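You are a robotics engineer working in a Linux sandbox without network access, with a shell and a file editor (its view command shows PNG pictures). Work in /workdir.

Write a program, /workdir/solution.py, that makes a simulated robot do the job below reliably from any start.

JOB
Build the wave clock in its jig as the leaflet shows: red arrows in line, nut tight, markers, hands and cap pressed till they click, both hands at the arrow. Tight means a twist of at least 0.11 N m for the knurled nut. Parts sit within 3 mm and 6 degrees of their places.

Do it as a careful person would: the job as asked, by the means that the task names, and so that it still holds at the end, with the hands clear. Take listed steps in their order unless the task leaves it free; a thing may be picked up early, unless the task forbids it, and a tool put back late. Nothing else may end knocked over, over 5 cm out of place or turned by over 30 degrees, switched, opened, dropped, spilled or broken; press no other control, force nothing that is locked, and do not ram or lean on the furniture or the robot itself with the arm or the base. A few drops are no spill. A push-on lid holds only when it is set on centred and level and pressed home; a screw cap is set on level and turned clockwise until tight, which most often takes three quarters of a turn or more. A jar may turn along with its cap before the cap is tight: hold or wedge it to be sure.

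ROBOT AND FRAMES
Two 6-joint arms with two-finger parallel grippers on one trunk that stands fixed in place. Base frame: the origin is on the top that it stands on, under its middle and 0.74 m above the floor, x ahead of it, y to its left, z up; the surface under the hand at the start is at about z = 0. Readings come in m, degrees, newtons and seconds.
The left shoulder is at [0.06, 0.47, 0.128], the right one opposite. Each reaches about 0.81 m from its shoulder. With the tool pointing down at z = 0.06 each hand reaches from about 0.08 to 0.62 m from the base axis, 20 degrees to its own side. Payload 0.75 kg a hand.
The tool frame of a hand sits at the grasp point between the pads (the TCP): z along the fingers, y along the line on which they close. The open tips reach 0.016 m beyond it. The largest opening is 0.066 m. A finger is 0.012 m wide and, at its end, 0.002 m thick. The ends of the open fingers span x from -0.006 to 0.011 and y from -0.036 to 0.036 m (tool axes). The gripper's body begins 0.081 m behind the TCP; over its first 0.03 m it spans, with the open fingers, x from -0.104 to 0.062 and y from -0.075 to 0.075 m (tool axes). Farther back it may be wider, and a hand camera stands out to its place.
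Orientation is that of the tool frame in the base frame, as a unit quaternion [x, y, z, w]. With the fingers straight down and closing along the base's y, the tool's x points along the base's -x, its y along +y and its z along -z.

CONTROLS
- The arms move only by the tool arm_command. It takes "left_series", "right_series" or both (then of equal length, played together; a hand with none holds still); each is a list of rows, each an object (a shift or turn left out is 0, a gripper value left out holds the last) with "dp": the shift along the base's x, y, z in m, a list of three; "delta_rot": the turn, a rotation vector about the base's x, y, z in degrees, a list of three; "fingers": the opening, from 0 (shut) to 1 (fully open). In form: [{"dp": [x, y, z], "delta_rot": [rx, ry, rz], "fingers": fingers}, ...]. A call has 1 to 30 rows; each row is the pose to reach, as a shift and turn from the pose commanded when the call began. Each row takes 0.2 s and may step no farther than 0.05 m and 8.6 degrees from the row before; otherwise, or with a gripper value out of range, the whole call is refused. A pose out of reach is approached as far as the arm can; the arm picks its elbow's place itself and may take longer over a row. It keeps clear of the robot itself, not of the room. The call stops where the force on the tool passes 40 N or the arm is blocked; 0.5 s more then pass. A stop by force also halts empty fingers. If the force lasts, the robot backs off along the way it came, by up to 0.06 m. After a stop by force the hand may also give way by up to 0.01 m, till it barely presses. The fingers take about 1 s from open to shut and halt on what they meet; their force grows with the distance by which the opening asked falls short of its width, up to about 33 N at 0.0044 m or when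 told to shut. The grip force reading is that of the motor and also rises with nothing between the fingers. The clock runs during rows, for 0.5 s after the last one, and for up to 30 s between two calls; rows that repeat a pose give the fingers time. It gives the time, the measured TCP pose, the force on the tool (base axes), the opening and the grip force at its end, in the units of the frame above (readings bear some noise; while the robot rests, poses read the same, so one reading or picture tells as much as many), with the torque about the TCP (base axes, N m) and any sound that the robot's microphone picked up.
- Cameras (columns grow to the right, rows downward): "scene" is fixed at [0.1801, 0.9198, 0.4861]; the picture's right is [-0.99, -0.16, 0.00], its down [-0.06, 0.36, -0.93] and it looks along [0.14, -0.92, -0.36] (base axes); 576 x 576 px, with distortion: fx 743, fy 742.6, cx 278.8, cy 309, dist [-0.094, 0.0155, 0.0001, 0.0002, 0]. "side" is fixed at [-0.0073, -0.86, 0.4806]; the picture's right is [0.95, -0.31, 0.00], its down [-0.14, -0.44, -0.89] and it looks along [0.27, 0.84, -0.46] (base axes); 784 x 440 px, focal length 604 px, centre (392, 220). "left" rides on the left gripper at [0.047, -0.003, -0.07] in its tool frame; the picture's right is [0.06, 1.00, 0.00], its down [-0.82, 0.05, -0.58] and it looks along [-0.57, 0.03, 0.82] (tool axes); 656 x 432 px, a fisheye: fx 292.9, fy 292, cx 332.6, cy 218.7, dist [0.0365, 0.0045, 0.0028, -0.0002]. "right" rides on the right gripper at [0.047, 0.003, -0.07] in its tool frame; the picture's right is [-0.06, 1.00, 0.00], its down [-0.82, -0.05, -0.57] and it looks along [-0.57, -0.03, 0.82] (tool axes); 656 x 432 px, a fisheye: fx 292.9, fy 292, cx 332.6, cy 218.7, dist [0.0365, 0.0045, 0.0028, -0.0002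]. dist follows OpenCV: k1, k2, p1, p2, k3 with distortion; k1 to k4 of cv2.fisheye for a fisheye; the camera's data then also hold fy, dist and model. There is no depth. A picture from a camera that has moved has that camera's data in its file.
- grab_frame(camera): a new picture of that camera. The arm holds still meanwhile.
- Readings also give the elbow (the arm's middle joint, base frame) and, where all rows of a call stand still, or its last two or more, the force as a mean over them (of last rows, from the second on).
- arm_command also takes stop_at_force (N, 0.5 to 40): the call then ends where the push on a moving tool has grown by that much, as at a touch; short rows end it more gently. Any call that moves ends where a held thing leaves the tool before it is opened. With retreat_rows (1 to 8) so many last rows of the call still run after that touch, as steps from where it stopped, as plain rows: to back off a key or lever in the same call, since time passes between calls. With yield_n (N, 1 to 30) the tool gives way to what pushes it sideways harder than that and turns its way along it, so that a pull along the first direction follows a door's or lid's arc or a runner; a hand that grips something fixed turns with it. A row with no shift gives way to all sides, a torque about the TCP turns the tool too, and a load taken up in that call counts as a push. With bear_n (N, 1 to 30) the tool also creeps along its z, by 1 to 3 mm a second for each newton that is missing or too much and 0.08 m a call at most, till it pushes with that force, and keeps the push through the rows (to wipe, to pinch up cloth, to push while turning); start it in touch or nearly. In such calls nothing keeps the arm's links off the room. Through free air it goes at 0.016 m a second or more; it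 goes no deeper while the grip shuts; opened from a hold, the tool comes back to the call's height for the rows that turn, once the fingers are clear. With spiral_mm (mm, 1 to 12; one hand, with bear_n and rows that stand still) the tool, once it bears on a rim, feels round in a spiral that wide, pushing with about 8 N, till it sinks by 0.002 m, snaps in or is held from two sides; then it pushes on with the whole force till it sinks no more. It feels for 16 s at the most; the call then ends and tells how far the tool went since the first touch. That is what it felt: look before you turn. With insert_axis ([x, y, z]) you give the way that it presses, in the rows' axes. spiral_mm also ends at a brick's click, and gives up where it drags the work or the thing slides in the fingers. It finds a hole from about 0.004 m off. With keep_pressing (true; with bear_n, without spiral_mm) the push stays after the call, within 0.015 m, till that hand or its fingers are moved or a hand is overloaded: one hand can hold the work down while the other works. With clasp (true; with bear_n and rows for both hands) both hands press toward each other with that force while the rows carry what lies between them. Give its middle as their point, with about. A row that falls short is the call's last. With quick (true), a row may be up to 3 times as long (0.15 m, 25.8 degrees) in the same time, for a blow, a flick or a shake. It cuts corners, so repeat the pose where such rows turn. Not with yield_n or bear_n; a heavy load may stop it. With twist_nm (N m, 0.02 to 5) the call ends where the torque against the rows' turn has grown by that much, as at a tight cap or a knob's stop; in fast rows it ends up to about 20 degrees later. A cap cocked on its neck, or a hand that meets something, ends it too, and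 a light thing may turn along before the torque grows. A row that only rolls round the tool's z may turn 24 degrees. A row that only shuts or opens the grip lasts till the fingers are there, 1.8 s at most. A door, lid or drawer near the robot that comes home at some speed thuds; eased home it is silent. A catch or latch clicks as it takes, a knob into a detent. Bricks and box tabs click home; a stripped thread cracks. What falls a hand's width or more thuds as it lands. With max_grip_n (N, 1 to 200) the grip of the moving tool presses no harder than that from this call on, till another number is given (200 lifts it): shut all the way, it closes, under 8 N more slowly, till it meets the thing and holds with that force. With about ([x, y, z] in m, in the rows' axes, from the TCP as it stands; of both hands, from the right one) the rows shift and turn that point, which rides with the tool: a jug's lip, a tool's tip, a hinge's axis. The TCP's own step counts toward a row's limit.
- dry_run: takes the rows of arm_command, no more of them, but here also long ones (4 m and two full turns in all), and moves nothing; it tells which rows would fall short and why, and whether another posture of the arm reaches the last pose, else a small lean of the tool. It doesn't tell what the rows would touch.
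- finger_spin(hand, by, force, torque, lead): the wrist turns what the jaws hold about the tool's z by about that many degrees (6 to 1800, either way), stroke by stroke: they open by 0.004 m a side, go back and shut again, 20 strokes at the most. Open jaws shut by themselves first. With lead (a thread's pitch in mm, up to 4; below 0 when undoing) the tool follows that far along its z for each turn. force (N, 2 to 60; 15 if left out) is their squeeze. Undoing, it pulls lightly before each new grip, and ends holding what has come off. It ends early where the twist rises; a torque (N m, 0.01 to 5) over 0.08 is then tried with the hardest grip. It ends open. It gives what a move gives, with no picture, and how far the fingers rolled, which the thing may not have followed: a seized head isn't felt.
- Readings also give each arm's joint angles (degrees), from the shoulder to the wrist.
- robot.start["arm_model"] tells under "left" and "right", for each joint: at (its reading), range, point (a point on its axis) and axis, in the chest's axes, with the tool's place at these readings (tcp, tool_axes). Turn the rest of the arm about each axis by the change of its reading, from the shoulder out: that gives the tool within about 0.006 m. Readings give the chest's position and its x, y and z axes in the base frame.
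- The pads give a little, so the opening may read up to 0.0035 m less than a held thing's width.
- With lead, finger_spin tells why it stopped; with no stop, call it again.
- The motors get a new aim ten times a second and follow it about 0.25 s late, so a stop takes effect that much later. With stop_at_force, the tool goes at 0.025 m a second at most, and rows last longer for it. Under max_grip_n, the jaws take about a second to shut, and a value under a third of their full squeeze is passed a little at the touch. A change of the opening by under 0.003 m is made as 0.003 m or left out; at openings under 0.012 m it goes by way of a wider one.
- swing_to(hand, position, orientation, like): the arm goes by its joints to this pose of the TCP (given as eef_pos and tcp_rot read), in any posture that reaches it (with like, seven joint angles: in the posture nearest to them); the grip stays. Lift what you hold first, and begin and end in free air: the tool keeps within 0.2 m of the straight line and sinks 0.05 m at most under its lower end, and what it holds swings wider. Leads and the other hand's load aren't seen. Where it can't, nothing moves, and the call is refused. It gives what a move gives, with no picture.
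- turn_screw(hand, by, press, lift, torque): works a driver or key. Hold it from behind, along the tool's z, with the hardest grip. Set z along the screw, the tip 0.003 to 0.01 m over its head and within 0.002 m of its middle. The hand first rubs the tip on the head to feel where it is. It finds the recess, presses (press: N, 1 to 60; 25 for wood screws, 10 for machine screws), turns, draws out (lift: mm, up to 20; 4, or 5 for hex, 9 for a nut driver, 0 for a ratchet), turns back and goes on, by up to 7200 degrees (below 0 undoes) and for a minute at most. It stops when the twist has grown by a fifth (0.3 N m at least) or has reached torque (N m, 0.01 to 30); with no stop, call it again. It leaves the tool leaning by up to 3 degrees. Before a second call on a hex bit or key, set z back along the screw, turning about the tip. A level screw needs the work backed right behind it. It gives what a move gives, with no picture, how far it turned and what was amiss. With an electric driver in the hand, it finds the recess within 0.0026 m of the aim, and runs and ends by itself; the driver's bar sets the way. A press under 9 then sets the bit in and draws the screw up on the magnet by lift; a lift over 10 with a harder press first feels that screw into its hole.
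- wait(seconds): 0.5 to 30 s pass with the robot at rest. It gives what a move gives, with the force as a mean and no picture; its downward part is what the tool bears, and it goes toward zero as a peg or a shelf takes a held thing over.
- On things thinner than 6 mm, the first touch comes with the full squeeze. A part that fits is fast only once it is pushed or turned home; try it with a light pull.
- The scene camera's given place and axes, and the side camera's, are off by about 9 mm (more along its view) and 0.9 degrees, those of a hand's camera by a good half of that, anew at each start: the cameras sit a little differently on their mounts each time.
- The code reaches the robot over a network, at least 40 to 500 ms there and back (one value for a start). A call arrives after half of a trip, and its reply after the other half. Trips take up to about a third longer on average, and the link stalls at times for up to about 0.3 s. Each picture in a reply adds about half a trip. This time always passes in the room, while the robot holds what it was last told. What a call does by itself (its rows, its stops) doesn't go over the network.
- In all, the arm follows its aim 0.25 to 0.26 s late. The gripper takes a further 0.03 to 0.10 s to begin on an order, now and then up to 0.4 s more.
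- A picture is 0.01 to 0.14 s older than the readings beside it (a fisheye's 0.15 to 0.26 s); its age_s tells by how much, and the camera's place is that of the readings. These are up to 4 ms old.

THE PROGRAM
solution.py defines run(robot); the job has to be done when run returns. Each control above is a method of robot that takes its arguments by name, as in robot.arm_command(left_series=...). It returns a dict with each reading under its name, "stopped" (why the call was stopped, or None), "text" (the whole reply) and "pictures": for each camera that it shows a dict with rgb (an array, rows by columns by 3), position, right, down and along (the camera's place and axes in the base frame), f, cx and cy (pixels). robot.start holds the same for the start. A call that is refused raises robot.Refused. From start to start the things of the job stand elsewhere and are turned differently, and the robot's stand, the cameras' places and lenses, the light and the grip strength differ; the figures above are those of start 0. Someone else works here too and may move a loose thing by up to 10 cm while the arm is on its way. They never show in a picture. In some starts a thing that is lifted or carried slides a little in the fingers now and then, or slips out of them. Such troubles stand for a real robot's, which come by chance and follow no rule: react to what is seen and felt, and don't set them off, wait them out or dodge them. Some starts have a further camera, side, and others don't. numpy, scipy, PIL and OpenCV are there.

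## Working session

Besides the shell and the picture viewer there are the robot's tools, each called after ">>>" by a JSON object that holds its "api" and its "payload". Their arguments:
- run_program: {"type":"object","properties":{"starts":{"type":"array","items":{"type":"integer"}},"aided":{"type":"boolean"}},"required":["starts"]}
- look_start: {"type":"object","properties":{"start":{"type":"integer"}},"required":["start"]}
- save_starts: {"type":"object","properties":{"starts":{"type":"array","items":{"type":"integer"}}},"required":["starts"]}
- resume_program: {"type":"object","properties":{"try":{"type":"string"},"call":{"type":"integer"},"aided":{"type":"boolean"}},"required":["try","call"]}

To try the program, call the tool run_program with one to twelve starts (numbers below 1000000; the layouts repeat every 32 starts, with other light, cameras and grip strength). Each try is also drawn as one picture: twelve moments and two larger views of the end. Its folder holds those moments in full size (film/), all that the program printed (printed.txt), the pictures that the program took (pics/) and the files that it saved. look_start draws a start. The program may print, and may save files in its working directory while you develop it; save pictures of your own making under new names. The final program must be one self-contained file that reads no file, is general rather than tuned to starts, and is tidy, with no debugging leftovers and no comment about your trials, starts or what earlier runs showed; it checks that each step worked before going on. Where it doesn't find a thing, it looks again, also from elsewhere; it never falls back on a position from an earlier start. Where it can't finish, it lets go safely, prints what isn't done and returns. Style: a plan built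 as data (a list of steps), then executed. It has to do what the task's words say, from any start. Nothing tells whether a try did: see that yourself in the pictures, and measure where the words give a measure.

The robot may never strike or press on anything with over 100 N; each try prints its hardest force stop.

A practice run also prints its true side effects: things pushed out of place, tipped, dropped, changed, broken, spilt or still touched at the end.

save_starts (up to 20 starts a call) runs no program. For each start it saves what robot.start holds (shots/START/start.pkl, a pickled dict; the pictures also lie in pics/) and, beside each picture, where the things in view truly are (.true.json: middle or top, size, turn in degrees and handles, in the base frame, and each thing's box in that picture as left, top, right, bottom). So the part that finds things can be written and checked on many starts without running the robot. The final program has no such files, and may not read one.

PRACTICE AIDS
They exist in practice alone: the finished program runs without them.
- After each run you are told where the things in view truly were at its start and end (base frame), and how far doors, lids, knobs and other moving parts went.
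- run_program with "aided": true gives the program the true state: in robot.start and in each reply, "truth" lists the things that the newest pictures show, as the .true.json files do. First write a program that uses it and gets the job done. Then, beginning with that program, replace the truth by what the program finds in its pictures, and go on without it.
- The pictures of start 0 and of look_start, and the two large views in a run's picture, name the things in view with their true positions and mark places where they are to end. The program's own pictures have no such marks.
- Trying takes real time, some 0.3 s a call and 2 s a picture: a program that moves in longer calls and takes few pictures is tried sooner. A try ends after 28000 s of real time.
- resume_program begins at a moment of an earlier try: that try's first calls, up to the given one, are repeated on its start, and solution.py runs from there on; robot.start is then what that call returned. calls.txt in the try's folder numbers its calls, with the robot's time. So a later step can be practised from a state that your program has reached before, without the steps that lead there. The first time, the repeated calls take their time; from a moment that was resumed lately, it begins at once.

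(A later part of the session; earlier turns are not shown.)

```bash
cd /workdir; cat src/f_parts.py src/g_room.py
```

```text
# ---------------------------------------------------------------- the parts' shapes

def prism(corners, low, high):
    return np.array([[x, y, z] for z in (low, high) for x, y in corners], float) * MM


def drum(diameter, low, high):
    return prism(heading(np.arange(0, 360, 12.0))[:, :2] * diameter / 2, low, high)


@dataclass(eq=False)
class Kind:
    """A sort of part. Its frame has the origin in the middle of the face it rests on when fitted, and z up its axis.

    Its shape is a list of convex solids, of which those from the number in_front on show against the earlier ones.
    """
    name: str
    tone: str
    width: float
    height: float
    solids: list
    peg: float = 0.0
    in_front: int = 0

    def middle(self, pose):
        return pose([0, 0, self.height / 2])

    def resting(self, place, R):
        """The pose, with these axes, in which it rests on a surface with its middle over the place."""
        offset = R @ [0, 0, self.height / 2]
        return Pose([*(place - offset)[:2], place[2] - (np.vstack(self.solids) @ R[2]).min()], R)


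def round_part(name, tone, width, height, *more, peg=0.0, bevel=0.0):
    body = np.vstack([drum(width, bevel, height - bevel), drum(width - 2 * bevel, 0, height)]) if bevel else drum(width, 0, height)
    return Kind(name, tone, width * MM, height * MM, [body, *more], peg * MM)


def blade(length, widest, half_width):
    return prism([(0, -2.8), (widest, -half_width), (length, 0), (widest, half_width), (0, 2.8)], 0.5, 1.5)


BODY = [(x + 2.5 * np.cos(a), y + 2.5 * np.sin(a)) for k, (x, y) in enumerate(rectangle(51, 51)) for a in np.radians(90 * k - 90 + np.arange(0, 91, 30))]
SHAFT = Kind('shaft', 'gold', 0.008, 0.0545, [drum(8, 16, 32), drum(5, 32, 41.5), drum(3, 41.5, 49.5), drum(1.6, 49.5, 54.5)])
MOVEMENT = Kind('clock movement', 'black', 0.056, 0.016, [prism(BODY, 0.5, 15.5), prism([(28, -9), (50, -9), (50, 9), (28, 9)], 1, 2), *SHAFT.solids], in_front=2)
RUBBER = round_part('rubber washer', 'black', 24, 3)
BRASS = round_part('brass washer', 'gold', 20, 2)
NUT = round_part('knurled nut', 'steel', 19.5, 6)
LARGE = round_part('large marker', 'gold', 17, 10, drum(7.6, -5, 0), peg=5, bevel=0.6)
SMALL = round_part('small marker', 'black', 13, 10, drum(5.8, -5, 0), peg=5, bevel=0.6)
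HOUR = round_part('hour hand', 'black', 14, 8, blade(55, 35, 7))
MINUTE = round_part('minute hand', 'black', 14, 8, blade(85, 55, 4.6))
CAP = round_part('red cap', 'red', 12, 8)
KIT = {MOVEMENT: 1, MINUTE: 1, HOUR: 1, RUBBER: 1, BRASS: 1, NUT: 1, CAP: 1, LARGE: 4, SMALL: 8}
POINTED = (MOVEMENT, HOUR, MINUTE)


def silhouette(kind, pose, camera, spacing=2.0):
    """Points (in the part's frame) along the outline of its convex solids, their pixels, outward normals and solids."""
    hulls, found = [], []
    for number, solid in enumerate(kind.solids):
        pixels = camera.project(pose(solid))
        order = cv2.convexHull(pixels.astype(np.float32), returnPoints=False)[:, 0]
        ring = np.r_[order, order[0]]
        sides = np.diff(pixels[ring], axis=0)
        normals = unit(sides[:, ::-1] * [1, -1])
        normals *= np.sign((normals * (pixels[order] - pixels.mean(0))).sum())
        hulls.append((normals, (normals * pixels[order]).sum(1)))
        way = np.r_[0, np.cumsum(norm(sides))]
        at = (np.arange(int(np.clip(way[-1] / spacing, 8, 160))) + 0.5)
        at *= way[-1] / len(at)
        points = np.column_stack([np.interp(at, way, solid[ring, k]) for k in range(3)])
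        found.append((points, normals[np.searchsorted(way, at) - 1], np.full(len(at), number)))
    points, normals, owner = map(np.concatenate, zip(*found))
    pixels, keep = camera.project(pose(points)), np.ones(len(points), bool)
    for number, (outward, limit) in enumerate(hulls):
        keep &= (owner == number) | ((owner >= kind.in_front) & (number < kind.in_front)) | (((pixels + 1.5 * normals) @ outward.T - limit).max(1) > 0.5)
    return points[keep], pixels[keep], normals[keep], owner[keep]


@dataclass
class Fit:
    """A part's pose as pictures show it: its uncertainty (mm, degrees), and how much of the visible outline agrees."""
    pose: Pose
    sigma: np.ndarray
    support: float
    count: int


def part_edges(kind, pose, picture, camera, reach):
    points, pixels, normals, owner = silhouette(kind, pose, camera)
    shown = sample(picture.layer('clear'), pixels + 2 * normals) > 0.99
    points, pixels, normals, owner = points[shown], pixels[shown], normals[shown], owner[shown]
    dark = (kind.tone == 'black') & ((kind is not MOVEMENT) | (owner == 0))
    offset, good = np.zeros(len(points)), np.zeros(len(points), bool)
    if dark.any():
        offset[dark], rise = strongest_rise(picture.layer('shade' if reach > 2.5 else 'light'), pixels[dark], normals[dark], reach)
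        good[dark] = rise > (0.012 if reach > 2.5 else 0.003)
    if not dark.all():
        offset[~dark], rise = strongest_rise(picture.layer('tint'), pixels[~dark], normals[~dark], reach)
        good[~dark] = rise > 0.008
    return Edges(points[good], (pixels + normals * offset[:, None])[good], normals[good], len(points), max(0.5, reach / 3))


def fit_pose(edges_of, start, sigma, views, reach):
    """Fits a thing's edges to (picture, camera) views. sigma: how far (mm, degrees) it may be from the start pose."""
    x, sigma = np.zeros(6), np.asarray(sigma, float)
    for narrowing in (1, 0.7, 0.45, 0.25, 0, 0):
        pose = start.turned(x[3:]).shifted(x[:3] * MM)
        found = [(camera, edges_of(pose, picture, camera, np.clip(narrowing * reach * camera.focal[0] / norm(camera.p - pose.p), 1.8, 25))) for picture, camera in views]
        for _ in range(3):
            pose, A, b, agree = start.turned(x[3:]).shifted(x[:3] * MM), np.diag(sigma ** -2.0), -x / sigma ** 2, 0
            for camera, edges in found:
                world = pose(edges.points)
                slope = camera.slope(world, edges.normals)
                J = np.c_[slope * MM, np.radians(np.cross(world - pose.p, slope))]
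                miss = ((camera.project(world) - edges.pixels) * edges.normals).sum(1)
                weight = 0.3 / (edges.scatter ** 2 + miss ** 2)
                A, b, agree = A + J.T @ (J * weight[:, None]), b - J.T @ (weight * miss), agree + (np.abs(miss) < 0.9).sum()
            x = x + np.linalg.solve(A, b)
    sought = sum(edges.sought for _, edges in found)
    return Fit(start.turned(x[3:]).shifted(x[:3] * MM), np.sqrt(np.diag(np.linalg.inv(A))), agree / max(sought, 1), int(agree))


def fit_part(kind, start, sigma, views, reach=0.004):
    return fit_pose(partial(part_edges, kind), start, sigma, views, reach)


def fit_shape(shape, start, sigma, views, reach=0.004):
    return fit_pose(partial(shape_edges, shape), start, sigma, views, reach)


# ---------------------------------------------------------------- keeping clear

class Solid:
    """A box or a drum, given by the pose of its foot's middle and its size."""

    def __init__(self, foot, length, breadth, height):
        self.foot, self.round = foot, breadth is None
        self.half = np.array([length, breadth or length, height]) / 2

    def distance(self, points):
        v = np.abs((points - self.foot.p) @ self.foot.R - Z * self.half)
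        if self.round:
            v = np.c_[np.hypot(v[:, 0], v[:, 1]), 0 * v[:, 0], v[:, 2]]
        v = v - self.half
        return norm(np.maximum(v, 0)) + np.minimum(v.max(1), 0)


def pillar(foot, diameter, height):
    return Solid(Pose(foot), diameter, None, height)


def lattice(low, high, spacing):
    """Points on the edges and faces of a box given in millimetres."""
    ticks = [np.linspace(a, b, int(np.ceil((b - a) / spacing)) + 1) for a, b in zip(low, high)]
    points = np.stack(np.meshgrid(*ticks), -1).reshape(-1, 3)
    return points[((points == low) | (points == high)).any(1)]


# Cross-sections of a finger in millimetres: z, then its x range and its y range from the pad's plane.
FINGER_SECTIONS = np.array([[-78, -28, 38, 7, 30], [-58, -28, 38, 7, 30], [-38, -21, 26, 4, 25], [-10.4, -10.8, 13.8, 0, 13.2], [15.6, -1.4, 8.6, 0, 2]])
FINGER_SKIN = np.vstack([lattice([x0, y0, z], [x1, y1, z], 4 + (16 - z) / 5) for z in (15.6, 12, 8, 3, -3, -10, -18, -27, -38, -50, -64)
                         for x0, x1, y0, y1 in [[np.interp(z, FINGER_SECTIONS[:, 0], column) for column in FINGER_SECTIONS.T[1:]]]])
HAND_SKIN = MM * np.vstack([lattice([-20, -75, -105], [30, 75, -78], 18), lattice([-115, -22, -145], [-20, 22, -93], 24), lattice([30, -18, -98], [62, 18, -72], 18)])
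TRUNK = [pillar([0, 0, 0], 0.11, 0.07), Solid(Pose([0, 0, 0], turn(-Y * 8)), 0.075, None, 0.9)]
PEDESTALS = [pillar(SHOULDER[side] * [1, 1, 0], diameter, height) for side in SIDES for diameter, height in ((0.21, 0.03), (0.16, 0.16))]


def hand_points(opening):
    return np.vstack([finger_points(FINGER_SKIN, opening, 1), finger_points(FINGER_SKIN, opening, -1), HAND_SKIN])


def limb_balls(cal, side, q):
    """Centres and radii of balls that cover an arm from above its shoulder to its hand."""
    tool, points, _ = forward(side, q + cal.zeros(side), cal.base(side))
    stretches = ((points[1], points[2], np.linspace(0.6, 1, 4)), (points[2], points[3], np.linspace(0.1, 1, 9)), (points[3], tool.p, np.linspace(0.15, 0.4, 3)))
    centres = np.vstack([a + np.outer(parts, b - a) for a, b, parts in stretches])
    return centres, np.full(len(centres), 0.042)


def gap(solids, points, radii=0.0):
    """The least distance from points, or balls, to the solids."""
    middle = points.mean(0)
    reach, least = norm(points - middle).max() + np.max(radii), 1.0
    for distance, solid in sorted(((solid.distance(middle[None])[0], solid) for solid in solids), key=lambda pair: pair[0]):
        if distance - reach < least:
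            least = min(least, (solid.distance(points) - radii).min())
    return least
```

```bash
cd /workdir; cat src/h_bench.py src/i_stock.py
```

```text
# ---------------------------------------------------------------- the workplace

TABLE = Solid(Pose([0.3, 0, -0.1]), 3, 3, 0.1)
STAND_SIZE = 0.15
REST = {side: Pose([0.27, SHOULDER[side][1] * 0.95, 0.22], DOWN) for side in SIDES}
CRUISING_HEIGHTS = (0.06, 0.08, 0.1, 0.125, 0.18)
# Ways of looking at a place: the tool's pitch, roll and yaw.
VIEWS = [(-22, 0, 0), (10, 70, -20), (5, -70, 20), (25, 0, 35), (-10, 100, 40), (20, -20, -40), (-10, -100, -30), (-35, 0, 30), (35, 0, 0), (0, 150, 0), (-40, 0, -30)]
WIDE_VIEWS = [(-8, 0, 0), (0, 80, 0), (0, -80, 0)] + VIEWS
CLOSE_VIEWS = [(-12, 0, -15), (20, 0, 30), (22, 0, -35)] + VIEWS
SHAPES = {'dial': dial_shape, 'jig': jig_shape, **{name: partial(board_shape, name) for name in BOARDS}}
# Where each landmark is looked for: by which arm, and within which ranges of x and y.
HAUNTS = {'dial': ('left', (0.03, 0.52), (0.12, 0.52)), 'jig': ('left', (0.12, 0.48), (-0.11, 0.22)),
          'tray': ('right', (0.25, 0.6), (-0.42, -0.02)), 'rack': ('right', (0.08, 0.44), (-0.38, -0.02))}


@dataclass(eq=False)
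class Part:
    """A part on the bench or in the clock."""
    kind: Kind
    pose: Pose
    fitted: bool = False

    @property
    def middle(self):
        return self.kind.middle(self.pose)

    def solids(self):
        """Its body, then what stands out from it."""
        if self.kind is MOVEMENT:
            return [Solid(self.pose, 0.056, 0.056, 0.016), Solid(self.pose, 0.008, None, 0.032), Solid(self.pose, 0.005, None, 0.0415),
                    Solid(self.pose, 0.003, None, 0.0545), Solid(self.pose @ level([0.039, 0, 0]), 0.022, 0.018, 0.002)]
        solids = [Solid(self.pose, self.kind.width, None, self.kind.height)]
        if self.kind in (HOUR, MINUTE):
            length, breadth = self.kind.solids[1].max(0)[:2]
            solids.append(Solid(self.pose @ level([length / 2, 0, 0]), length, 2 * breadth, 0.0015))
        return solids


class Bench:
    """What is known of the workplace, and how the arms get about in it."""

    def __init__(self, robot):
        self.robot, self.cal = robot, Calibration()
        self.arms = {side: Arm(robot, side, self.cal) for side in SIDES}
        self.left, self.right = self.arms.values()
        self.places, self.parts, self.stand = {'table': Pose()}, [], None

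    def tall_solids(self):
        foot, length = (self.places['leaflet'], LEAFLET_LENGTH + 0.04) if 'leaflet' in self.places else (level([0.48, 0.04, 0]), 0.66)
        return TRUNK + PEDESTALS + [Solid(foot @ Pose(X * 0.005, turn(Y * 30)), 0.02, length, 0.31)]

    def surfaces(self, without=()):
        """The flat-topped things on which a part can lie."""
        solids = [Solid(self.places[name], *size) for name, size in BOARDS.items() if name in self.places]
        if 'jig' in self.places:
            jig = self.places['jig']
            solids += [Solid(jig, 2 * JIG_RADIUS, None, JIG_FLOOR), Solid(jig @ level([0.12, 0, 0]), 0.06, 2 * TAB_HALF, JIG_FLOOR),
                       Solid(jig @ level([0.008, 0, 0]), 0.096, 0.08, POCKET_FLOOR)]
        if 'dial' in self.places and 'dial' not in without:
            solids.append(pillar(self.places['dial'].p * [1, 1, 0], 2 * DIAL_RADIUS, self.places['dial'].p[2]))
        return solids + [self.stand] * bool(self.stand)

    def solids(self, without=()):
        """All the low things that a hand could run into, the table included."""
        solids = [TABLE] + self.surfaces(without) + [solid for part in self.parts if part not in without for solid in part.solids()]
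        if 'jig' in self.places:
            jig = self.places['jig']
            solids += [Solid(jig, 2 * POCKET_OUTER, 2 * POCKET_OUTER, POCKET_TOP)] + [pillar(jig(post), 0.012, POST_TOP) for post in POSTS]
        if 'tray' in self.places:
            solids += [Solid(self.places['tray'] @ level([x, -0.025, 0]), 0.008, 0.034, BAR_TOP) for x in (-0.09, -0.03, 0.03)]
        return solids

    def headroom(self, arm, pose):
        """How far an arm with its tool at this pose stays from the tall things and from itself; negative if it cannot get there."""
        q = arm.joints(pose)
        if not in_range(q):
            return -1.0
        hand, tall = pose(hand_points(0.04)[::3]), self.tall_solids()
        centres, radii = limb_balls(self.cal, arm.side, q)
        upper_arm = np.vstack([SHOULDER[arm.side] + np.outer([0, 0.5], centres[0] - SHOULDER[arm.side]), centres[:3]])
        return min(gap(tall, hand), gap(tall + [TABLE], centres[3:], radii[3:]), norm(hand[:, None] - upper_arm).min() - 0.045)

    def route(self, arm, goal):
        """Waypoints up, across as low as is safe, and down to the goal; None if there are none."""
        start, shoulder, solids = arm.pose, SHOULDER[arm.side], self.solids()
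        least = min(0.015, self.headroom(arm, goal) - 0.003, max(self.headroom(arm, start), 0) - 0.003)
        skin = np.vstack([hand_points(arm.width)[::2], hand_points(FULL_OPENING)[::2] if arm.load is None else arm.load.points()])
        for detour, height in itertools.product((None, 0.34, 0.26), CRUISING_HEIGHTS):
            across = [pose.shifted(Z * max(0, height - pose.p[2])) for pose in (start, goal)]
            first, last = map(arm.joints, across)
            if first is None or last is None:
                continue
            if detour:
                middle = self.cal.tool(arm.side, (first + last) / 2)
                outward = heading(np.clip(bearing(middle.p - shoulder) * SENSE[arm.side], -70, 65) * SENSE[arm.side])
                across.insert(1, Pose(shoulder * [1, 1, 0] + detour * outward + Z * max(pose.p[2] for pose in across), middle.R))
            ways = [arm.way(a, b, 0.025) for a, b in zip(across, across[1:])]
            if None in ways or not in_range(last) or not arm.reaches(goal):
                continue
            poses = sum(ways, across[:1])
            if all(gap(solids, pose(skin)) > 0.012 for pose in poses) and all(self.headroom(arm, pose) > least for pose in poses[2::2]):
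                stops = across + [goal]
                return [b for a, b in zip([start] + stops, stops) if norm(b.p - a.p) > 0.002 or norm(turn_of(b.R @ a.R.T)) > 1] or [goal]
        return None

    def travel(self, arm, goal, alone=True, **options):
        """Takes an arm to the goal by a clear route, after sending the other arm out of the way."""
        other = self.left if arm is self.right else self.right
        if alone and abs(other.pose.p[1] - goal.p[1]) < 0.45 and norm(other.pose.p - REST[other.side].p) > 0.03:
            self.travel(other, REST[other.side], alone=False)
        stops = self.route(arm, goal)
        if stops is None:
            raise Setback(f'the {arm.side} arm has no clear way to {goal.p.round(3)}')
        arm.go(*stops, **options)

    def viewpoints(self, arm, target, distance, views=VIEWS):
        """Tool poses, clear of everything, from which an arm's camera sees the target."""
        for farther, (pitch, roll, yaw) in itertools.product((1, 1.35), views):
            pose = arm.view_of(target, distance * farther, pitch, roll, yaw)
            if self.headroom(arm, pose) > 0.025 and gap(self.solids(), pose(hand_points(FULL_OPENING))) > 0.02 and self.route(arm, pose):
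                yield pose

    def looks(self, arm, target, distance, count, views=VIEWS):
        """Pictures of the target from one viewpoint after the other."""
        for pose in itertools.islice(self.viewpoints(arm, target, distance, views), count):
            self.travel(arm, pose, opening=FULL_OPENING if arm.load is None else None, rest=2)
            yield arm.look()

    def view(self, picture):
        return picture, self.cal.camera(picture)

    def learn_fingers(self, arm):
        """Places the camera against the fingers."""
        self.travel(arm, REST[arm.side].turned(Y * 15).shifted(X * 0.05), alone=False, opening=FULL_OPENING)
        for opening in (0.018, FULL_OPENING):
            arm.fingers(opening, 5)
            self.cal.absorb(arm.look(), ['fingers'])

    def find_landmark(self, name):
        """Looks about until a landmark's edges are found; gives its pose and the picture."""
        def allowed(cells):
            x, y = cells[..., 0], cells[..., 1]
            taken = [norm(cells - pose.p) < 0.09 for other, pose in self.places.items() if other in HAUNTS and other != name]
            return (x > xs[0]) & (x < xs[1]) & (y > ys[0]) & (y < ys[1]) & ~np.any(taken, axis=0)

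        side, xs, ys = HAUNTS[name]
        for picture in self.looks(self.arms[side], np.array([min(np.mean(xs), 0.36), np.mean(ys), 0.02]), 0.35, 6, WIDE_VIEWS):
            pose, score = spot_landmark(self.cal, [picture], name, allowed)
            if score < 0.45:
                continue
            if name not in BOARDS:
                plain = partial(dial_shape, hours=(), centre=False) if name == 'dial' else partial(jig_shape, turned=False)
                pose = fit_shape(plain, pose, (20, 20, 0.01, 0.01, 0.01, 0.01), [self.view(picture)], 0.02).pose
                yaw = spot_arrow(self.cal, [picture], pose.p + Z * JIG_FLOOR * (name == 'jig'), 0.07 if name == 'dial' else 0.13)
                if yaw is None:
                    continue
                pose = level(pose.p, yaw)
            fit = fit_shape(SHAPES[name], pose, (15, 15, 8, 2, 2, 5), [self.view(picture)], 0.015 if name in BOARDS else 0.008)
            if fit.support > 0.4 and fit.count > 35:
                return level([*fit.pose.p[:2], pose.p[2]], fit.pose.yaw), picture
        raise Setback(f'the {name} was not found')

    def absorb(self, pictures, names=None, reach=None):
        for picture in pictures:
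            self.cal.absorb(picture, names or list(self.cal.homes), reach)
            self.places.update({name: self.cal.landmark(name) for name in self.cal.homes})
            picture.forget()

    def add_landmark(self, name):
        pose, picture = self.find_landmark(name)
        self.cal.add_landmark(name, SHAPES[name], pose)
        self.absorb([picture], [name], 14)

    def tour(self, arm, target, count, names=None):
        """Calibrates an arm on pictures of the landmarks from several sides."""
        self.absorb(self.looks(arm, target, 0.2, count), names)

    def scenes(self):
        return [picture for picture in self.cal.pictures if 'fingers' not in picture.sightings]

    def find_leaflet(self):
        """The leaflet's foot is the first pale edge beyond the jig."""
        pose, score = spot_landmark(self.cal, self.scenes(), 'leaflet', lambda cells: cells[..., 0] > self.places['jig'].p[0] + JIG_RADIUS)
        if score > 0.5:
            self.places['leaflet'] = pose

    def calibrate(self):
        """Finds the dial, the jig, the rack and the tray, and calibrates both arms on them."""
        for arm in self.arms.values():
            self.learn_fingers(arm)
        self.add_landmark('dial')
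        self.tour(self.left, self.places['dial'].p, 5)
        self.add_landmark('jig')
        self.find_leaflet()
        self.tour(self.left, self.places['jig'].p + Z * 0.02, 6)
        self.find_leaflet()
        self.add_landmark('tray')
        self.add_landmark('rack')
        self.tour(self.right, (self.places['rack'].p + self.places['tray'].p) / 2, 5, list(BOARDS))
        self.tour(self.right, self.places['rack'].p, 2)
        self.tour(self.right, self.places['jig'].p + Z * 0.02, 5)
        self.absorb(self.scenes())
        self.find_leaflet()
        self.stand = pillar(self.places['dial'].p * [1, 1, 0], STAND_SIZE, STAND_HEIGHT)


# ---------------------------------------------------------------- finding the parts

CELL = 0.002
PLAUSIBLE, SURE = 0.5, 0.66
BENCH_AREA = ((-0.05, 0.7), (-0.6, 0.56))
TRAY_SLOTS = {RUBBER: (-0.09, -0.025, 0), BRASS: (-0.03, -0.025, 0), NUT: (0.03, -0.025, 0), MINUTE: (-0.1, 0.025, 0), HOUR: (0.025, 0.025, 0)}
# Places that the survey looks at, and by which arm; those of the second round only if something is still missing.
SURVEY = [[('right', 0.1, -0.03), ('right', 0.06, -0.2), ('right', 0.2, -0.36), ('right', 0.38, -0.38), ('right', 0.56, -0.3), ('right', 0.4, -0.08), ('left', 0.14, 0.08)],
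          [('left', 0.3, 0.05), ('left', 0.44, 0.2), ('left', 0.3, 0.36), ('left', 0.08, 0.2), ('right', 0.25, -0.15), ('right', 0.44, -0.2), ('right', 0.4, -0.5)]]


def likeness(kind, pose, views):
    """How much more of a part's colour the views show inside its outline than around it."""
    scores = []
    for picture, camera in views:
        hulls = [cv2.convexHull(camera.project(pose(solid)).astype(np.float32))[:, 0] for solid in kind.solids[:1 if kind is MOVEMENT else None]]
        corner = np.vstack(hulls).min(0).round() - 10
        width, height = np.minimum(np.vstack(hulls).max(0) - corner + 10, 700).astype(int)
        inside = np.zeros((height, width), np.uint8)
        for hull in hulls:
            cv2.fillConvexPoly(inside, ((hull - corner) * 16).round().astype(np.int32), 1, cv2.LINE_8, 4)
        away = cv2.distanceTransform(1 - inside, cv2.DIST_L2, 3)
        pixels = np.dstack(np.meshgrid(np.arange(width), np.arange(height))) + corner
        tone, clear = sample(picture.layer(kind.tone), pixels), sample(picture.layer('clear'), pixels) > 0.99
        inner, ring = clear & (inside > 0), clear & (away > 1.2) & (away < 5)
        if inner.sum() > 20 and ring.sum() > 20:
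            scores.append(tone[inner].mean() - tone[ring].mean())
    return float(np.mean(scores)) if scores else 0.0


def footprint(kind, yaw):
    """A filter that answers to a part's shape, seen from above, in a map of its colour."""
    solids = kind.solids[:2 if kind in (HOUR, MINUTE) else 1]
    reach = int(max(norm(solid[:, :2]).max() for solid in solids) / CELL) + 6
    inside = np.zeros((2 * reach + 1,) * 2, np.uint8)
    for solid in solids:
        cv2.fillConvexPoly(inside, cv2.convexHull(((level([0, 0, 0], yaw)(solid)[:, 1::-1] / CELL + reach) * 16).astype(np.int32)), 1, cv2.LINE_8, 4)
    away = cv2.distanceTransform(1 - inside, cv2.DIST_L2, 3)
    ring = (away > 1.5) & (away < 4)
    return (inside / inside.sum() - ring / ring.sum()).astype(np.float32)


def attitudes_at_rest(kind, yaw):
    """The ways in which a part can lie."""
    if kind is MOVEMENT:
        return [turn(Z * (yaw + k)) for k in (0, 90, 180, 270)]
    if kind in POINTED:
        return [turn(Z * yaw), turn(Z * yaw) @ turn(X * 180) @ turn(Y * -np.degrees(0.0065 / kind.solids[1][:, 0].max()))]
    tilts = {LARGE: (44, 90), SMALL: (53, 90), CAP: (90,), NUT: (90,)}.get(kind, ())
    return [np.eye(3)] + [turn(X * 180)] * bool(kind.peg) + [turn(Z * k) @ turn(Y * tilt) for tilt in tilts for k in range(0, 360 if kind.peg else 180, 45)]


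def overlap(a, b):
    return min(solid.distance(second.middle[None])[0] - second.kind.width / 4 for first, second in ((a, b), (b, a)) for solid in first.solids()) < 0


class Stock(Bench):
    """The bench with its loose parts."""

    def loose(self, kind=None):
        return [part for part in self.parts if not part.fitted and kind in (None, part.kind)]

    def missing(self, kind):
        return KIT[kind] - sum(part.kind is kind for part in self.parts) - sum(bool(arm.load) and arm.load.part.kind is kind for arm in self.arms.values())

    def floor(self, points):
        """The height of the surface, parts aside, under each point."""
        flat = np.reshape(points, (-1, 3)) * [1, 1, 0] + Z * 0.003
        return np.max([(top.distance(flat) < 0) * 2 * top.half[2] for top in self.surfaces()], axis=0).reshape(np.shape(points)[:-1])

    def on_board(self, name, point):
        return bool(Solid(self.places[name], *BOARDS[name]).distance(point[None] * [1, 1, 0] + Z * 0.003)[0] < 0)

    def best_views(self, pictures, point, count=3):
        """The nearest views of a point that differ in direction."""
        chosen = []
        for picture, camera in sorted(map(self.view, pictures), key=lambda view: norm(view[1].p - point)):
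            around = camera.project(point + 0.008 * heading(np.arange(0, 360, 90.0)))
            sight = unit(camera.p - point)
            if sample(picture.layer('clear'), around).min() > 0.99 and sight[2] > 0.45 and all(angle_between(sight, c.p - point) > 10 for _, c in chosen):
                chosen.append((picture, camera))
        return chosen[:count]

    def examine(self, kind, place, yaw, pictures, known=None):
        """How well, from 0 to 1, a part of this kind explains the pictures of a place, and in what pose; no pose if they do not show the place."""
        def tried(start, favour):
            upright = abs(start.R[2, 2]) > 0.99
            fit = fit_part(kind, start, (4, 4, 0.15, 0.3, 0.3, 15 if kind in POINTED or not upright else 0.01), views, 0.005)
            return (fit.support + likeness(kind, fit.pose, views)) / 2 + favour + 0.03 * upright, fit.pose

        place = np.array([*place[:2], self.floor(place)])
        views = self.best_views(pictures, place + Z * 0.008)
        if not views:
            return 0.0, None
        holes = list(self.places['rack'](RACK_HOLES)) + [self.places['dial'](dial_hole(hour)) for hour in HOURS if 'dial' in self.places]
        likely = [Pose(hole) for hole in holes if kind.peg and norm((hole - place)[:2]) < 0.006]
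        likely += [level([*place[:2], BAR_TOP], yaw)] * (not kind.peg and self.on_board('tray', place))
        results = [tried(start, 0.1 * bool(kind.peg)) for start in likely] + ([tried(known, 0)] if known else [])
        if max((score for score, _ in results), default=0) < 0.8:
            starts = [kind.resting(place, R) for R in attitudes_at_rest(kind, yaw)]
            results += [tried(start, 0) for start in starts[:2] + sorted(starts[2:], key=lambda start: -likeness(kind, start, views))[:5]]
        return max(results, key=lambda result: result[0])

    def tone_maps(self, pictures, cells):
        """For each colour, the share of the pictures that show it just above each cell."""
        cells = cells + Z * (self.floor(cells) + 0.006)[..., None]
        count = np.zeros(cells.shape[:2], np.float32)
        totals = {tone: count.copy() for tone in {'bench'} | {kind.tone for kind in KIT}}
        for picture, camera in map(self.view, pictures):
            pixels, sight = camera.project(cells), camera.p - cells
            weight = sample(picture.layer('clear'), pixels) * (sight[..., 2] > 0.55 * norm(sight)) * (norm(sight) < 0.45)
            count += weight
            for tone, total in totals.items():
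                total += weight * sample(picture.layer(tone), pixels)
        return {tone: total / np.maximum(count, 1) for tone, total in totals.items()}

    def open_ground(self, cells, bench):
        """Which cells are on the table, but neither under the robot, the leaflet or a known part, nor on a red arrow."""
        flat, table = cells.reshape(-1, 3), np.zeros(bench.shape, np.uint8)
        ground = np.argwhere((bench > 0.5) | (self.floor(cells) > 0))[:, ::-1].astype(np.int32)
        if len(ground):
            cv2.fillConvexPoly(table, cv2.convexHull(ground), 1)
        arrows = [pillar(self.places[name](X * radius) * [1, 1, 0], 0.01, 1) for name, radius in (('jig', 0.13), ('dial', 0.07)) if name in self.places]
        free = np.min([solid.distance(flat) for solid in TRUNK + PEDESTALS + arrows], axis=0) > 0.012
        if 'leaflet' in self.places:
            x, y, _ = self.places['leaflet'].inverse()(flat).T
            free &= (x < -0.005) | (np.abs(y) > LEAFLET_LENGTH / 2 + 0.02)
        for solid in (solid for part in self.parts for solid in part.solids()):
            near = norm(flat[:, :2] - solid.foot.p[:2]) < 2 * norm(solid.half) + 0.01
            free[near] &= solid.distance(flat[near] + Z * solid.foot(Z * solid.half)[2]) > 0.003
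        return free.reshape(bench.shape) & ndimage.binary_erosion(table, iterations=8)

    def candidates(self, kind, cells, tones, allowed):
        """Places, each with a yaw, at which a part of this kind may be: its slot in the tray, then where its colour and shape show best."""
        if kind in TRAY_SLOTS:
            slot = self.places['tray'] @ level(TRAY_SLOTS[kind])
            if np.any(allowed & (norm(cells - slot.p) < CELL)):
                yield slot.p, slot.yaw
        yaws = range(0, 90, 10) if kind is MOVEMENT else range(0, 360, 6) if kind in POINTED else [0]
        answers = np.array([cv2.filter2D(tones, -1, footprint(kind, yaw), borderType=cv2.BORDER_REPLICATE) for yaw in yaws])
        peaks = answers.max(0) * allowed
        while peaks.max() > 0.22:
            at = np.unravel_index(peaks.argmax(), peaks.shape)
            peaks *= norm(cells - cells[at]) > 0.9 * kind.width
            yield cells[at], yaws[answers[:, at[0], at[1]].argmax()]

    def enter(self, part):
        if self.missing(part.kind) and not any(overlap(part, other) for other in self.parts):
            self.parts.append(part)

    def take_stock(self, pictures, centre=(0.3, 0.0), radius=0.7):
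        """Brings the list of loose parts within a radius of a centre up to date with the pictures."""
        for part in self.loose():
            if norm(part.middle[:2] - centre[:2]) < radius:
                score, pose = self.examine(part.kind, part.middle, part.pose.yaw, pictures, part.pose)
                part.pose = pose or part.pose
                if pose and score < PLAUSIBLE:
                    self.parts.remove(part)
        xs, ys = (np.arange(max(c - radius - 0.03, low), min(c + radius + 0.03, high), CELL) for c, (low, high) in zip(centre, BENCH_AREA))
        cells = np.stack(np.meshgrid(xs, ys, [0], indexing='ij'), -1)[:, :, 0]
        maps, doubtful = self.tone_maps(pictures, cells), []
        for kind in filter(self.missing, KIT):
            allowed = self.open_ground(cells, maps['bench']) & (norm(cells[..., :2] - centre[:2]) < radius)
            for place, yaw in itertools.islice(self.candidates(kind, cells, maps[kind.tone], allowed), self.missing(kind) + 7):
                score, pose = self.examine(kind, place, yaw, pictures)
                if score > SURE:
                    self.enter(Part(kind, pose))
                elif score > PLAUSIBLE:
                    doubtful.append((score, Part(kind, pose)))
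                if not self.missing(kind):
                    break
        for _, part in sorted(doubtful, key=lambda pair: -pair[0]):
            self.enter(part)
        for picture in pictures:
            picture.forget()

    def survey(self, kinds, pictures=()):
        """Looks over the bench until all parts of these kinds are known."""
        for places in SURVEY:
            pictures = [*pictures, *(picture for side, x, y in places for picture in self.looks(self.arms[side], np.array([x, y, 0]), 0.28, 2, WIDE_VIEWS))]
            self.take_stock(pictures)
            if not any(map(self.missing, kinds)):
                return
```

```bash
cd /workdir; cat src/j_handling.py
```

```text
# ---------------------------------------------------------------- taking and carrying parts

TIP, PAD_MIDDLE = 0.0156, 0.0033
DEPTHS = (0.006, 0.0045, 0.0035, 0.0025, 0.0015, 0.0005, -0.0005)
SPINS = [level([0, 0, 0], yaw) for yaw in range(0, 360, 15)]


def hold(kind, pitch, depth, yaw=0.0):
    """A part's pose in the tool's frame when the fingertips reach depth beyond its middle."""
    R = attitude(yaw, pitch)
    return Pose(Z * kind.height / 2 - R @ [PAD_MIDDLE, 0, TIP - depth], R).inverse()


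def spun(kind, pose):
    """The poses that are all the same to a part."""
    return [pose] if kind in POINTED else [pose @ spin for spin in SPINS]


def opening_for(kind):
    return min(FULL_OPENING, kind.width + 0.013)


def strain(arm, tool, most_lean=46.0):
    """How awkward a pose near a surface is for an arm; infinite if it will not do."""
    lean = np.degrees(np.arccos(np.clip(-tool.R[2, 2], -1, 1)))
    q = arm.joints(tool) if lean < most_lean and abs(tool.R[2, 1]) < 0.12 else None
    if not in_range(q) or q[2] < 42:
        return np.inf
    return (lean / 20) ** 2 + (max(0, 68 - q[2]) / 14) ** 2 + (q[3] / 60) ** 2 + (max(0, 40 - abs(q[4])) / 12) ** 2 + (q[5] / 100) ** 2


@dataclass
class Load:
    """What a hand holds: the part, its pose in the tool's frame, and its goal in the frame of the place named base."""
    part: Part
    held: Pose
    base: str
    goal: Pose
    final: bool = True

    def points(self):
        return self.held(np.vstack([solid[::len(solid) // 16 + 1] for solid in self.part.kind.solids]))


class Handler(Stock):
    """Takes parts from wherever they lie and brings them to where they are wanted."""

    def fits_in(self, tool, opening, solids, ease):
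        """Whether the hand stays 1 mm above the solids, and by ease more clear of their sides."""
        points = hand_points(opening)
        return gap(solids, tool.shifted(Z * ease)(points), 0.04 * (TIP - points[:, 2])) > ease + 0.0009

    def deepest_grips(self, arm, ranked, grip, solids, ease):
        """For each depth of grip, the least awkward of the ranked poses of a part at which the hand fits in."""
        kind, best = grip.args[0], {}
        for cost, pose in ranked:
            if self.headroom(arm, pose @ grip(0.003).inverse()) < 0.012:
                continue
            for depth in DEPTHS[::-1]:
                if depth not in best:
                    if not self.fits_in(pose @ grip(depth).inverse(), opening_for(kind), solids, ease):
                        break
                    best[depth] = cost, pose
            if len(best) == len(DEPTHS) or (best and cost > min(best.values(), key=lambda pair: pair[0])[0] + 1.5):
                break
        return best

    def plan_move(self, part, base, goals, final=True):
        """The arm, its pose at the part and the load with which a loose part is best taken to one of the goals; None if there is no way."""
        kind, place = part.kind, self.places[base]
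        solids, options = self.solids([part]) + part.solids()[1:], []
        yaws = range(0, 360, 90 if kind is MOVEMENT else 15 if kind in POINTED else 360)
        for arm, pitch, yaw in itertools.product(self.arms.values(), range(-180, 180, 5), yaws):
            tool, ends = hold(kind, pitch, 0.003, yaw).inverse(), []
            for poses, most_lean in ((spun(kind, part.pose), 46), ((place @ goal for goal in goals), 31 if final else 46)):
                costs = ((strain(arm, pose @ tool, most_lean) + (min(pose.tilt, 30) / 12) ** 2, pose) for pose in poses)
                ends.append(sorted((pair for pair in costs if pair[0] < np.inf), key=lambda pair: pair[0]))
                if not ends[-1]:
                    break
            else:
                options.append((ends[0][0][0] + ends[1][0][0], arm, partial(hold, kind, pitch, yaw=yaw), ends))
        options.sort(key=lambda option: option[0])
        for ease in (0.003, 0.0007):
            best = (np.inf, None)
            for bound, arm, grip, (sources, targets) in options:
                if bound >= best[0] or (best[1] and bound > options[0][0] + 4):
                    break
                takes = self.deepest_grips(arm, sources, grip, solids, ease)
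                for depth, (cost, goal) in (self.deepest_grips(arm, targets, grip, solids, ease) if takes else {}).items():
                    cost += takes[depth][0] + (DEPTHS[0] - depth) / 0.0012 if depth in takes else np.inf
                    if cost < best[0]:
                        best = cost, (arm, takes[depth][1] @ grip(depth).inverse(), Load(part, grip(depth), base, place.inverse() @ goal, final))
            if best[1]:
                return best[1]
        return None

    def nearest_arm(self, point):
        return min(self.arms.values(), key=lambda arm: norm(point - SHOULDER[arm.side]) - 0.1 * (arm is self.right))

    def close_views(self, point, distance=0.15, arm=None):
        return list(self.looks(arm or self.nearest_arm(point), point, distance, 2, CLOSE_VIEWS))

    def inspect(self, part):
        """Looks closely at a loose part and at what lies round it; tells whether it is still there."""
        middle = part.middle
        pictures = self.close_views(middle, 0.19 if part.kind in POINTED else 0.15)
        for name in BOARDS:
            if self.on_board(name, middle):
                self.refit(name, pictures)
        self.take_stock(pictures, middle, 0.055)
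        return part in self.parts

    def locate(self, kind, near):
        """A loose part of this kind, freshly inspected; the bench is searched if none is known."""
        for _ in range(KIT[kind] + 2):
            if not self.loose(kind):
                self.survey([kind])
            if not self.loose(kind):
                break
            part = min(self.loose(kind), key=lambda part: norm(part.middle - near))
            if self.inspect(part):
                return part
        raise Setback(f'no {kind.name} was found')

    def refit(self, name, pictures):
        """Checks a landmark's place against pictures, and looks for it anew if it is no longer there."""
        if name not in SHAPES:
            return
        old, shape = self.places[name], SHAPES[name]
        if name == 'dial':
            markers = [part.pose.p for part in self.parts if part.kind.peg]
            shape = partial(shape, hours=[h for h in HOURS if all(norm(old(dial_hole(h)) - p) > 0.012 for p in markers)], centre=False)
        fit = fit_shape(shape, old, (2, 2, 0.3, 0.1, 0.1, 1.5), list(map(self.view, pictures)))
        if fit.support > 0.35 and fit.count > 25:
            self.shift(name, level([*fit.pose.p[:2], old.p[2]], fit.pose.yaw))

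    def shift(self, name, pose):
        """Puts a landmark, and what it carries, at a new pose."""
        change, self.places[name] = pose @ self.places[name].inverse(), pose
        if name == self.clock_base:
            for part in self.parts:
                part.pose = change @ part.pose if part.fitted else part.pose

    def take(self, arm, tool, load):
        """Picks up a part with the tool at the given pose, as corrected by a last look."""
        part, kind = load.part, load.part.kind
        self.travel(arm, tool.shifted(Z * 0.02), opening=opening_for(kind), rest=2)
        swivel = 2 if kind in POINTED or 10 < part.pose.tilt < 170 else 0.01
        fit = fit_part(kind, part.pose, (2, 2, 0.01, 0.01, 0.01, swivel), [self.view(arm.look())], 0.003)
        if fit.support < 0.35:
            raise Setback(f'the {kind.name} is no longer where it was seen')
        tool, part.pose = fit.pose @ part.pose.inverse() @ tool, fit.pose
        arm.settle(tool.shifted(Z * 0.02), 0.001, 0.002)
        arm.go(tool, step=0.007)
        arm.settle(tool, 0.001, 0.0008, 3)
        arm.fingers(0, 6, max_grip_n=6 if kind is RUBBER else 200)
        if not -0.004 < arm.width - kind.width < 0.002:
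            self.let_go(arm)
            raise Setback(f'the {kind.name} was not gripped')
        load.held.p += (arm.pose.inverse() @ tool @ load.held).p * [1, 0, 1] - load.held.p * [1, 0, 1]
        self.parts.remove(part)
        arm.load = load
        arm.go(tool.shifted(Z * 0.02), step=0.008)

    def let_go(self, arm, rise=0.025):
        """Opens the fingers, a little at first, and lifts them clear."""
        width = arm.load.part.kind.width if arm.load else arm.width
        arm.fingers(min(FULL_OPENING, width + 0.003), 2)
        arm.fingers(min(FULL_OPENING, width + 0.011), 2)
        arm.load = None
        arm.go(arm.pose.shifted(Z * rise), step=0.009, free=False)

    def measure_load(self, arm, picture):
        """Finds how the part sits between the fingers; it may have slid down."""
        load, kind = arm.load, arm.load.part.kind
        if arm.width < kind.width - 0.005:
            arm.load = None
            raise Setback(f'the {kind.name} has slipped out of the fingers')
        up = unit(load.held.R[:, 2] * [1, 0, 1])
        frame = Pose(load.held.p, np.column_stack([np.cross(Y, up), Y, up]))
        views = [(picture, self.cal.camera(picture).at(frame.inverse() @ self.cal.mount(arm.side)))]
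        start, down = frame.inverse() @ load.held, -(arm.pose.R @ frame.R)[2]
        sigma = (1.0, 0.3, 4, 0.3, 1.5, 3 if kind in (HOUR, MINUTE) else 0.3)
        fits = [fit_part(kind, start.shifted(down * slide), sigma, views, 0.003) for slide in (0, 0.0035, 0.007)]
        fit = max(fits, key=lambda fit: fit.count * fit.support)
        if fit.support > 0.4:
            load.held = frame @ fit.pose

    def aim(self, arm):
        """The tool pose that puts the load at its goal."""
        return self.places[arm.load.base] @ arm.load.goal @ arm.load.held.inverse()

    def deliver(self, arm, above):
        """Brings the load over its goal, where both are measured once more; gives the tool pose that puts it there."""
        self.travel(arm, self.aim(arm).shifted(Z * above), rest=2)
        picture = arm.look()
        self.measure_load(arm, picture)
        self.refit(arm.load.base, [picture])
        return self.aim(arm)

    def set_down(self, arm):
        """Leaves the load at its goal as a loose part."""
        part, tool = arm.load.part, self.deliver(arm, 0.02)
        arm.settle(tool.shifted(Z * 0.007), 0.0007 if arm.load.base == 'rack' else 0.003, 0.0015)
        arm.go(tool, step=0.003, free=False)
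        part.pose = arm.pose @ arm.load.held
        self.let_go(arm)
        self.parts.append(part)

    def free_spots(self, without):
        """Bare places on the table that both arms reach."""
        spots = np.array([[x, y, 0] for x in np.arange(0.04, 0.46, 0.015) for y in np.arange(-0.24, 0.25, 0.015)])
        solids = self.solids([without])[1:] + self.tall_solids() + [pillar(self.places['jig'].p, 2 * DIAL_RADIUS + 0.02, 0.06), pillar([0, 0, 0], 0.17, 1)]
        room = np.min([solid.distance(spots + Z * 0.004) for solid in solids], axis=0)
        merit = 4 * np.minimum(room, 0.045) - np.maximum(0.55, np.max([norm((spots - SHOULDER[side])[:, :2]) for side in SIDES], axis=0))
        for _ in range(3):
            spot = spots[merit.argmax()]
            merit[norm(spots - spot) < 0.04] = -9
            yield spot

    def staging_goals(self, part):
        """Where a part can be put so that it is easier to fit: upright in the rack, upright on the table, or on its side."""
        kind, rack = part.kind, self.places['rack']
        if kind is SMALL and (part.pose.tilt > 10 or norm((part.middle - self.places['jig'].p)[:2]) < JIG_RADIUS + 0.04):
            markers = np.array([other.middle for other in self.parts])
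            holes = sorted(RACK_HOLES, key=lambda hole: -min(0.06, norm(markers - rack(hole)).min()))[:3]
            leans = [Pose(Z * 0.0018).turned(Y * lean, -Z * 0.002) for lean in (0, -10, 10, -18, 18, -24, 24)]
            yield 'rack', [Pose(hole) @ spin @ lean for hole in holes if norm(markers - rack(hole)).min() > 0.02 for spin in SPINS for lean in leans]
        for spot in self.free_spots(part):
            yield 'table', [level(spot + Z * (kind.peg + 0.0003)) @ spin for spin in SPINS]
        for spot in self.free_spots(part) if kind.peg else ():
            yield 'table', [kind.resting(spot + Z * 0.001, spin.R @ turn(Y * tilt)) for spin in SPINS for tilt in (44, -44, 90, -90, 108, -108)]

    def restage(self, part):
        for base, goals in self.staging_goals(part):
            move = self.plan_move(part, base, goals, final=False)
            if move:
                self.take(*move)
                return self.set_down(move[0])
        raise Setback(f'the {part.kind.name} lies where no hand can take it')

    def fetch(self, kind, base, goal):
        """The arm that holds a part of this kind such that it can be brought to the goal."""
        for arm in self.arms.values():
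            if arm.load and arm.load.final:
                return arm
            if arm.load:
                self.set_down(arm)
        part = self.locate(kind, self.places[base](goal.p))
        for _ in range(4):
            move = self.plan_move(part, base, spun(kind, goal))
            if move:
                self.take(*move)
                return move[0]
            self.restage(part)
            part = self.locate(kind, part.middle)
        raise Setback(f'no hand can bring the {kind.name} to its place')

    def tips_on(self, point, opening, without=()):
        """The arm and the tool pose with which the fingertips best rest on a point from above."""
        solids, options = self.solids(without), []
        for arm, pitch, yaw in itertools.product(self.arms.values(), range(0, 31, 6), range(0, 360, 15)):
            R = attitude(yaw, pitch)
            tool = Pose(point - R @ [0.0086 if pitch else 0.0036, 0, TIP], R)
            options.append((strain(arm, tool) + norm(arm.pose.p - tool.p) * 10 + norm(turn_of(arm.pose.R @ R.T)) / 40, arm, tool))
        for cost, arm, tool in sorted(options, key=lambda option: option[0]):
            if cost < np.inf and self.fits_in(tool.shifted(Z * 0.002), opening, solids, 0) and self.headroom(arm, tool) > 0.012:
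                return arm, tool
        raise Setback(f'no hand can press on {point.round(3)}')

    def press(self, point, opening, force, above=0.012, without=()):
        """Presses down on a point with the fingertips; gives how much higher they came to rest, and the reply."""
        arm, tool = self.tips_on(point, opening, without)
        over = tool.shifted(Z * above)
        if norm(arm.pose.p - over.p) < 0.03 and norm(turn_of(arm.pose.R @ over.R.T)) < 10:
            arm.go(over, step=0.015)
        else:
            self.travel(arm, over)
        arm.fingers(opening, 4, max_grip_n=200)
        arm.settle(over, 0.001, 0.003)
        arm.go(tool.shifted(Z * 0.001), step=0.006, free=False)
        reply = arm.push(tool, force * np.array([0.2, 0.4, 0.6, 0.8, 1, 1, 1]), at=tool.inverse()(point))
        height = arm.pose.p[2] - tool.p[2]
        arm.go(over, step=0.01, free=False)
        return height, reply
```

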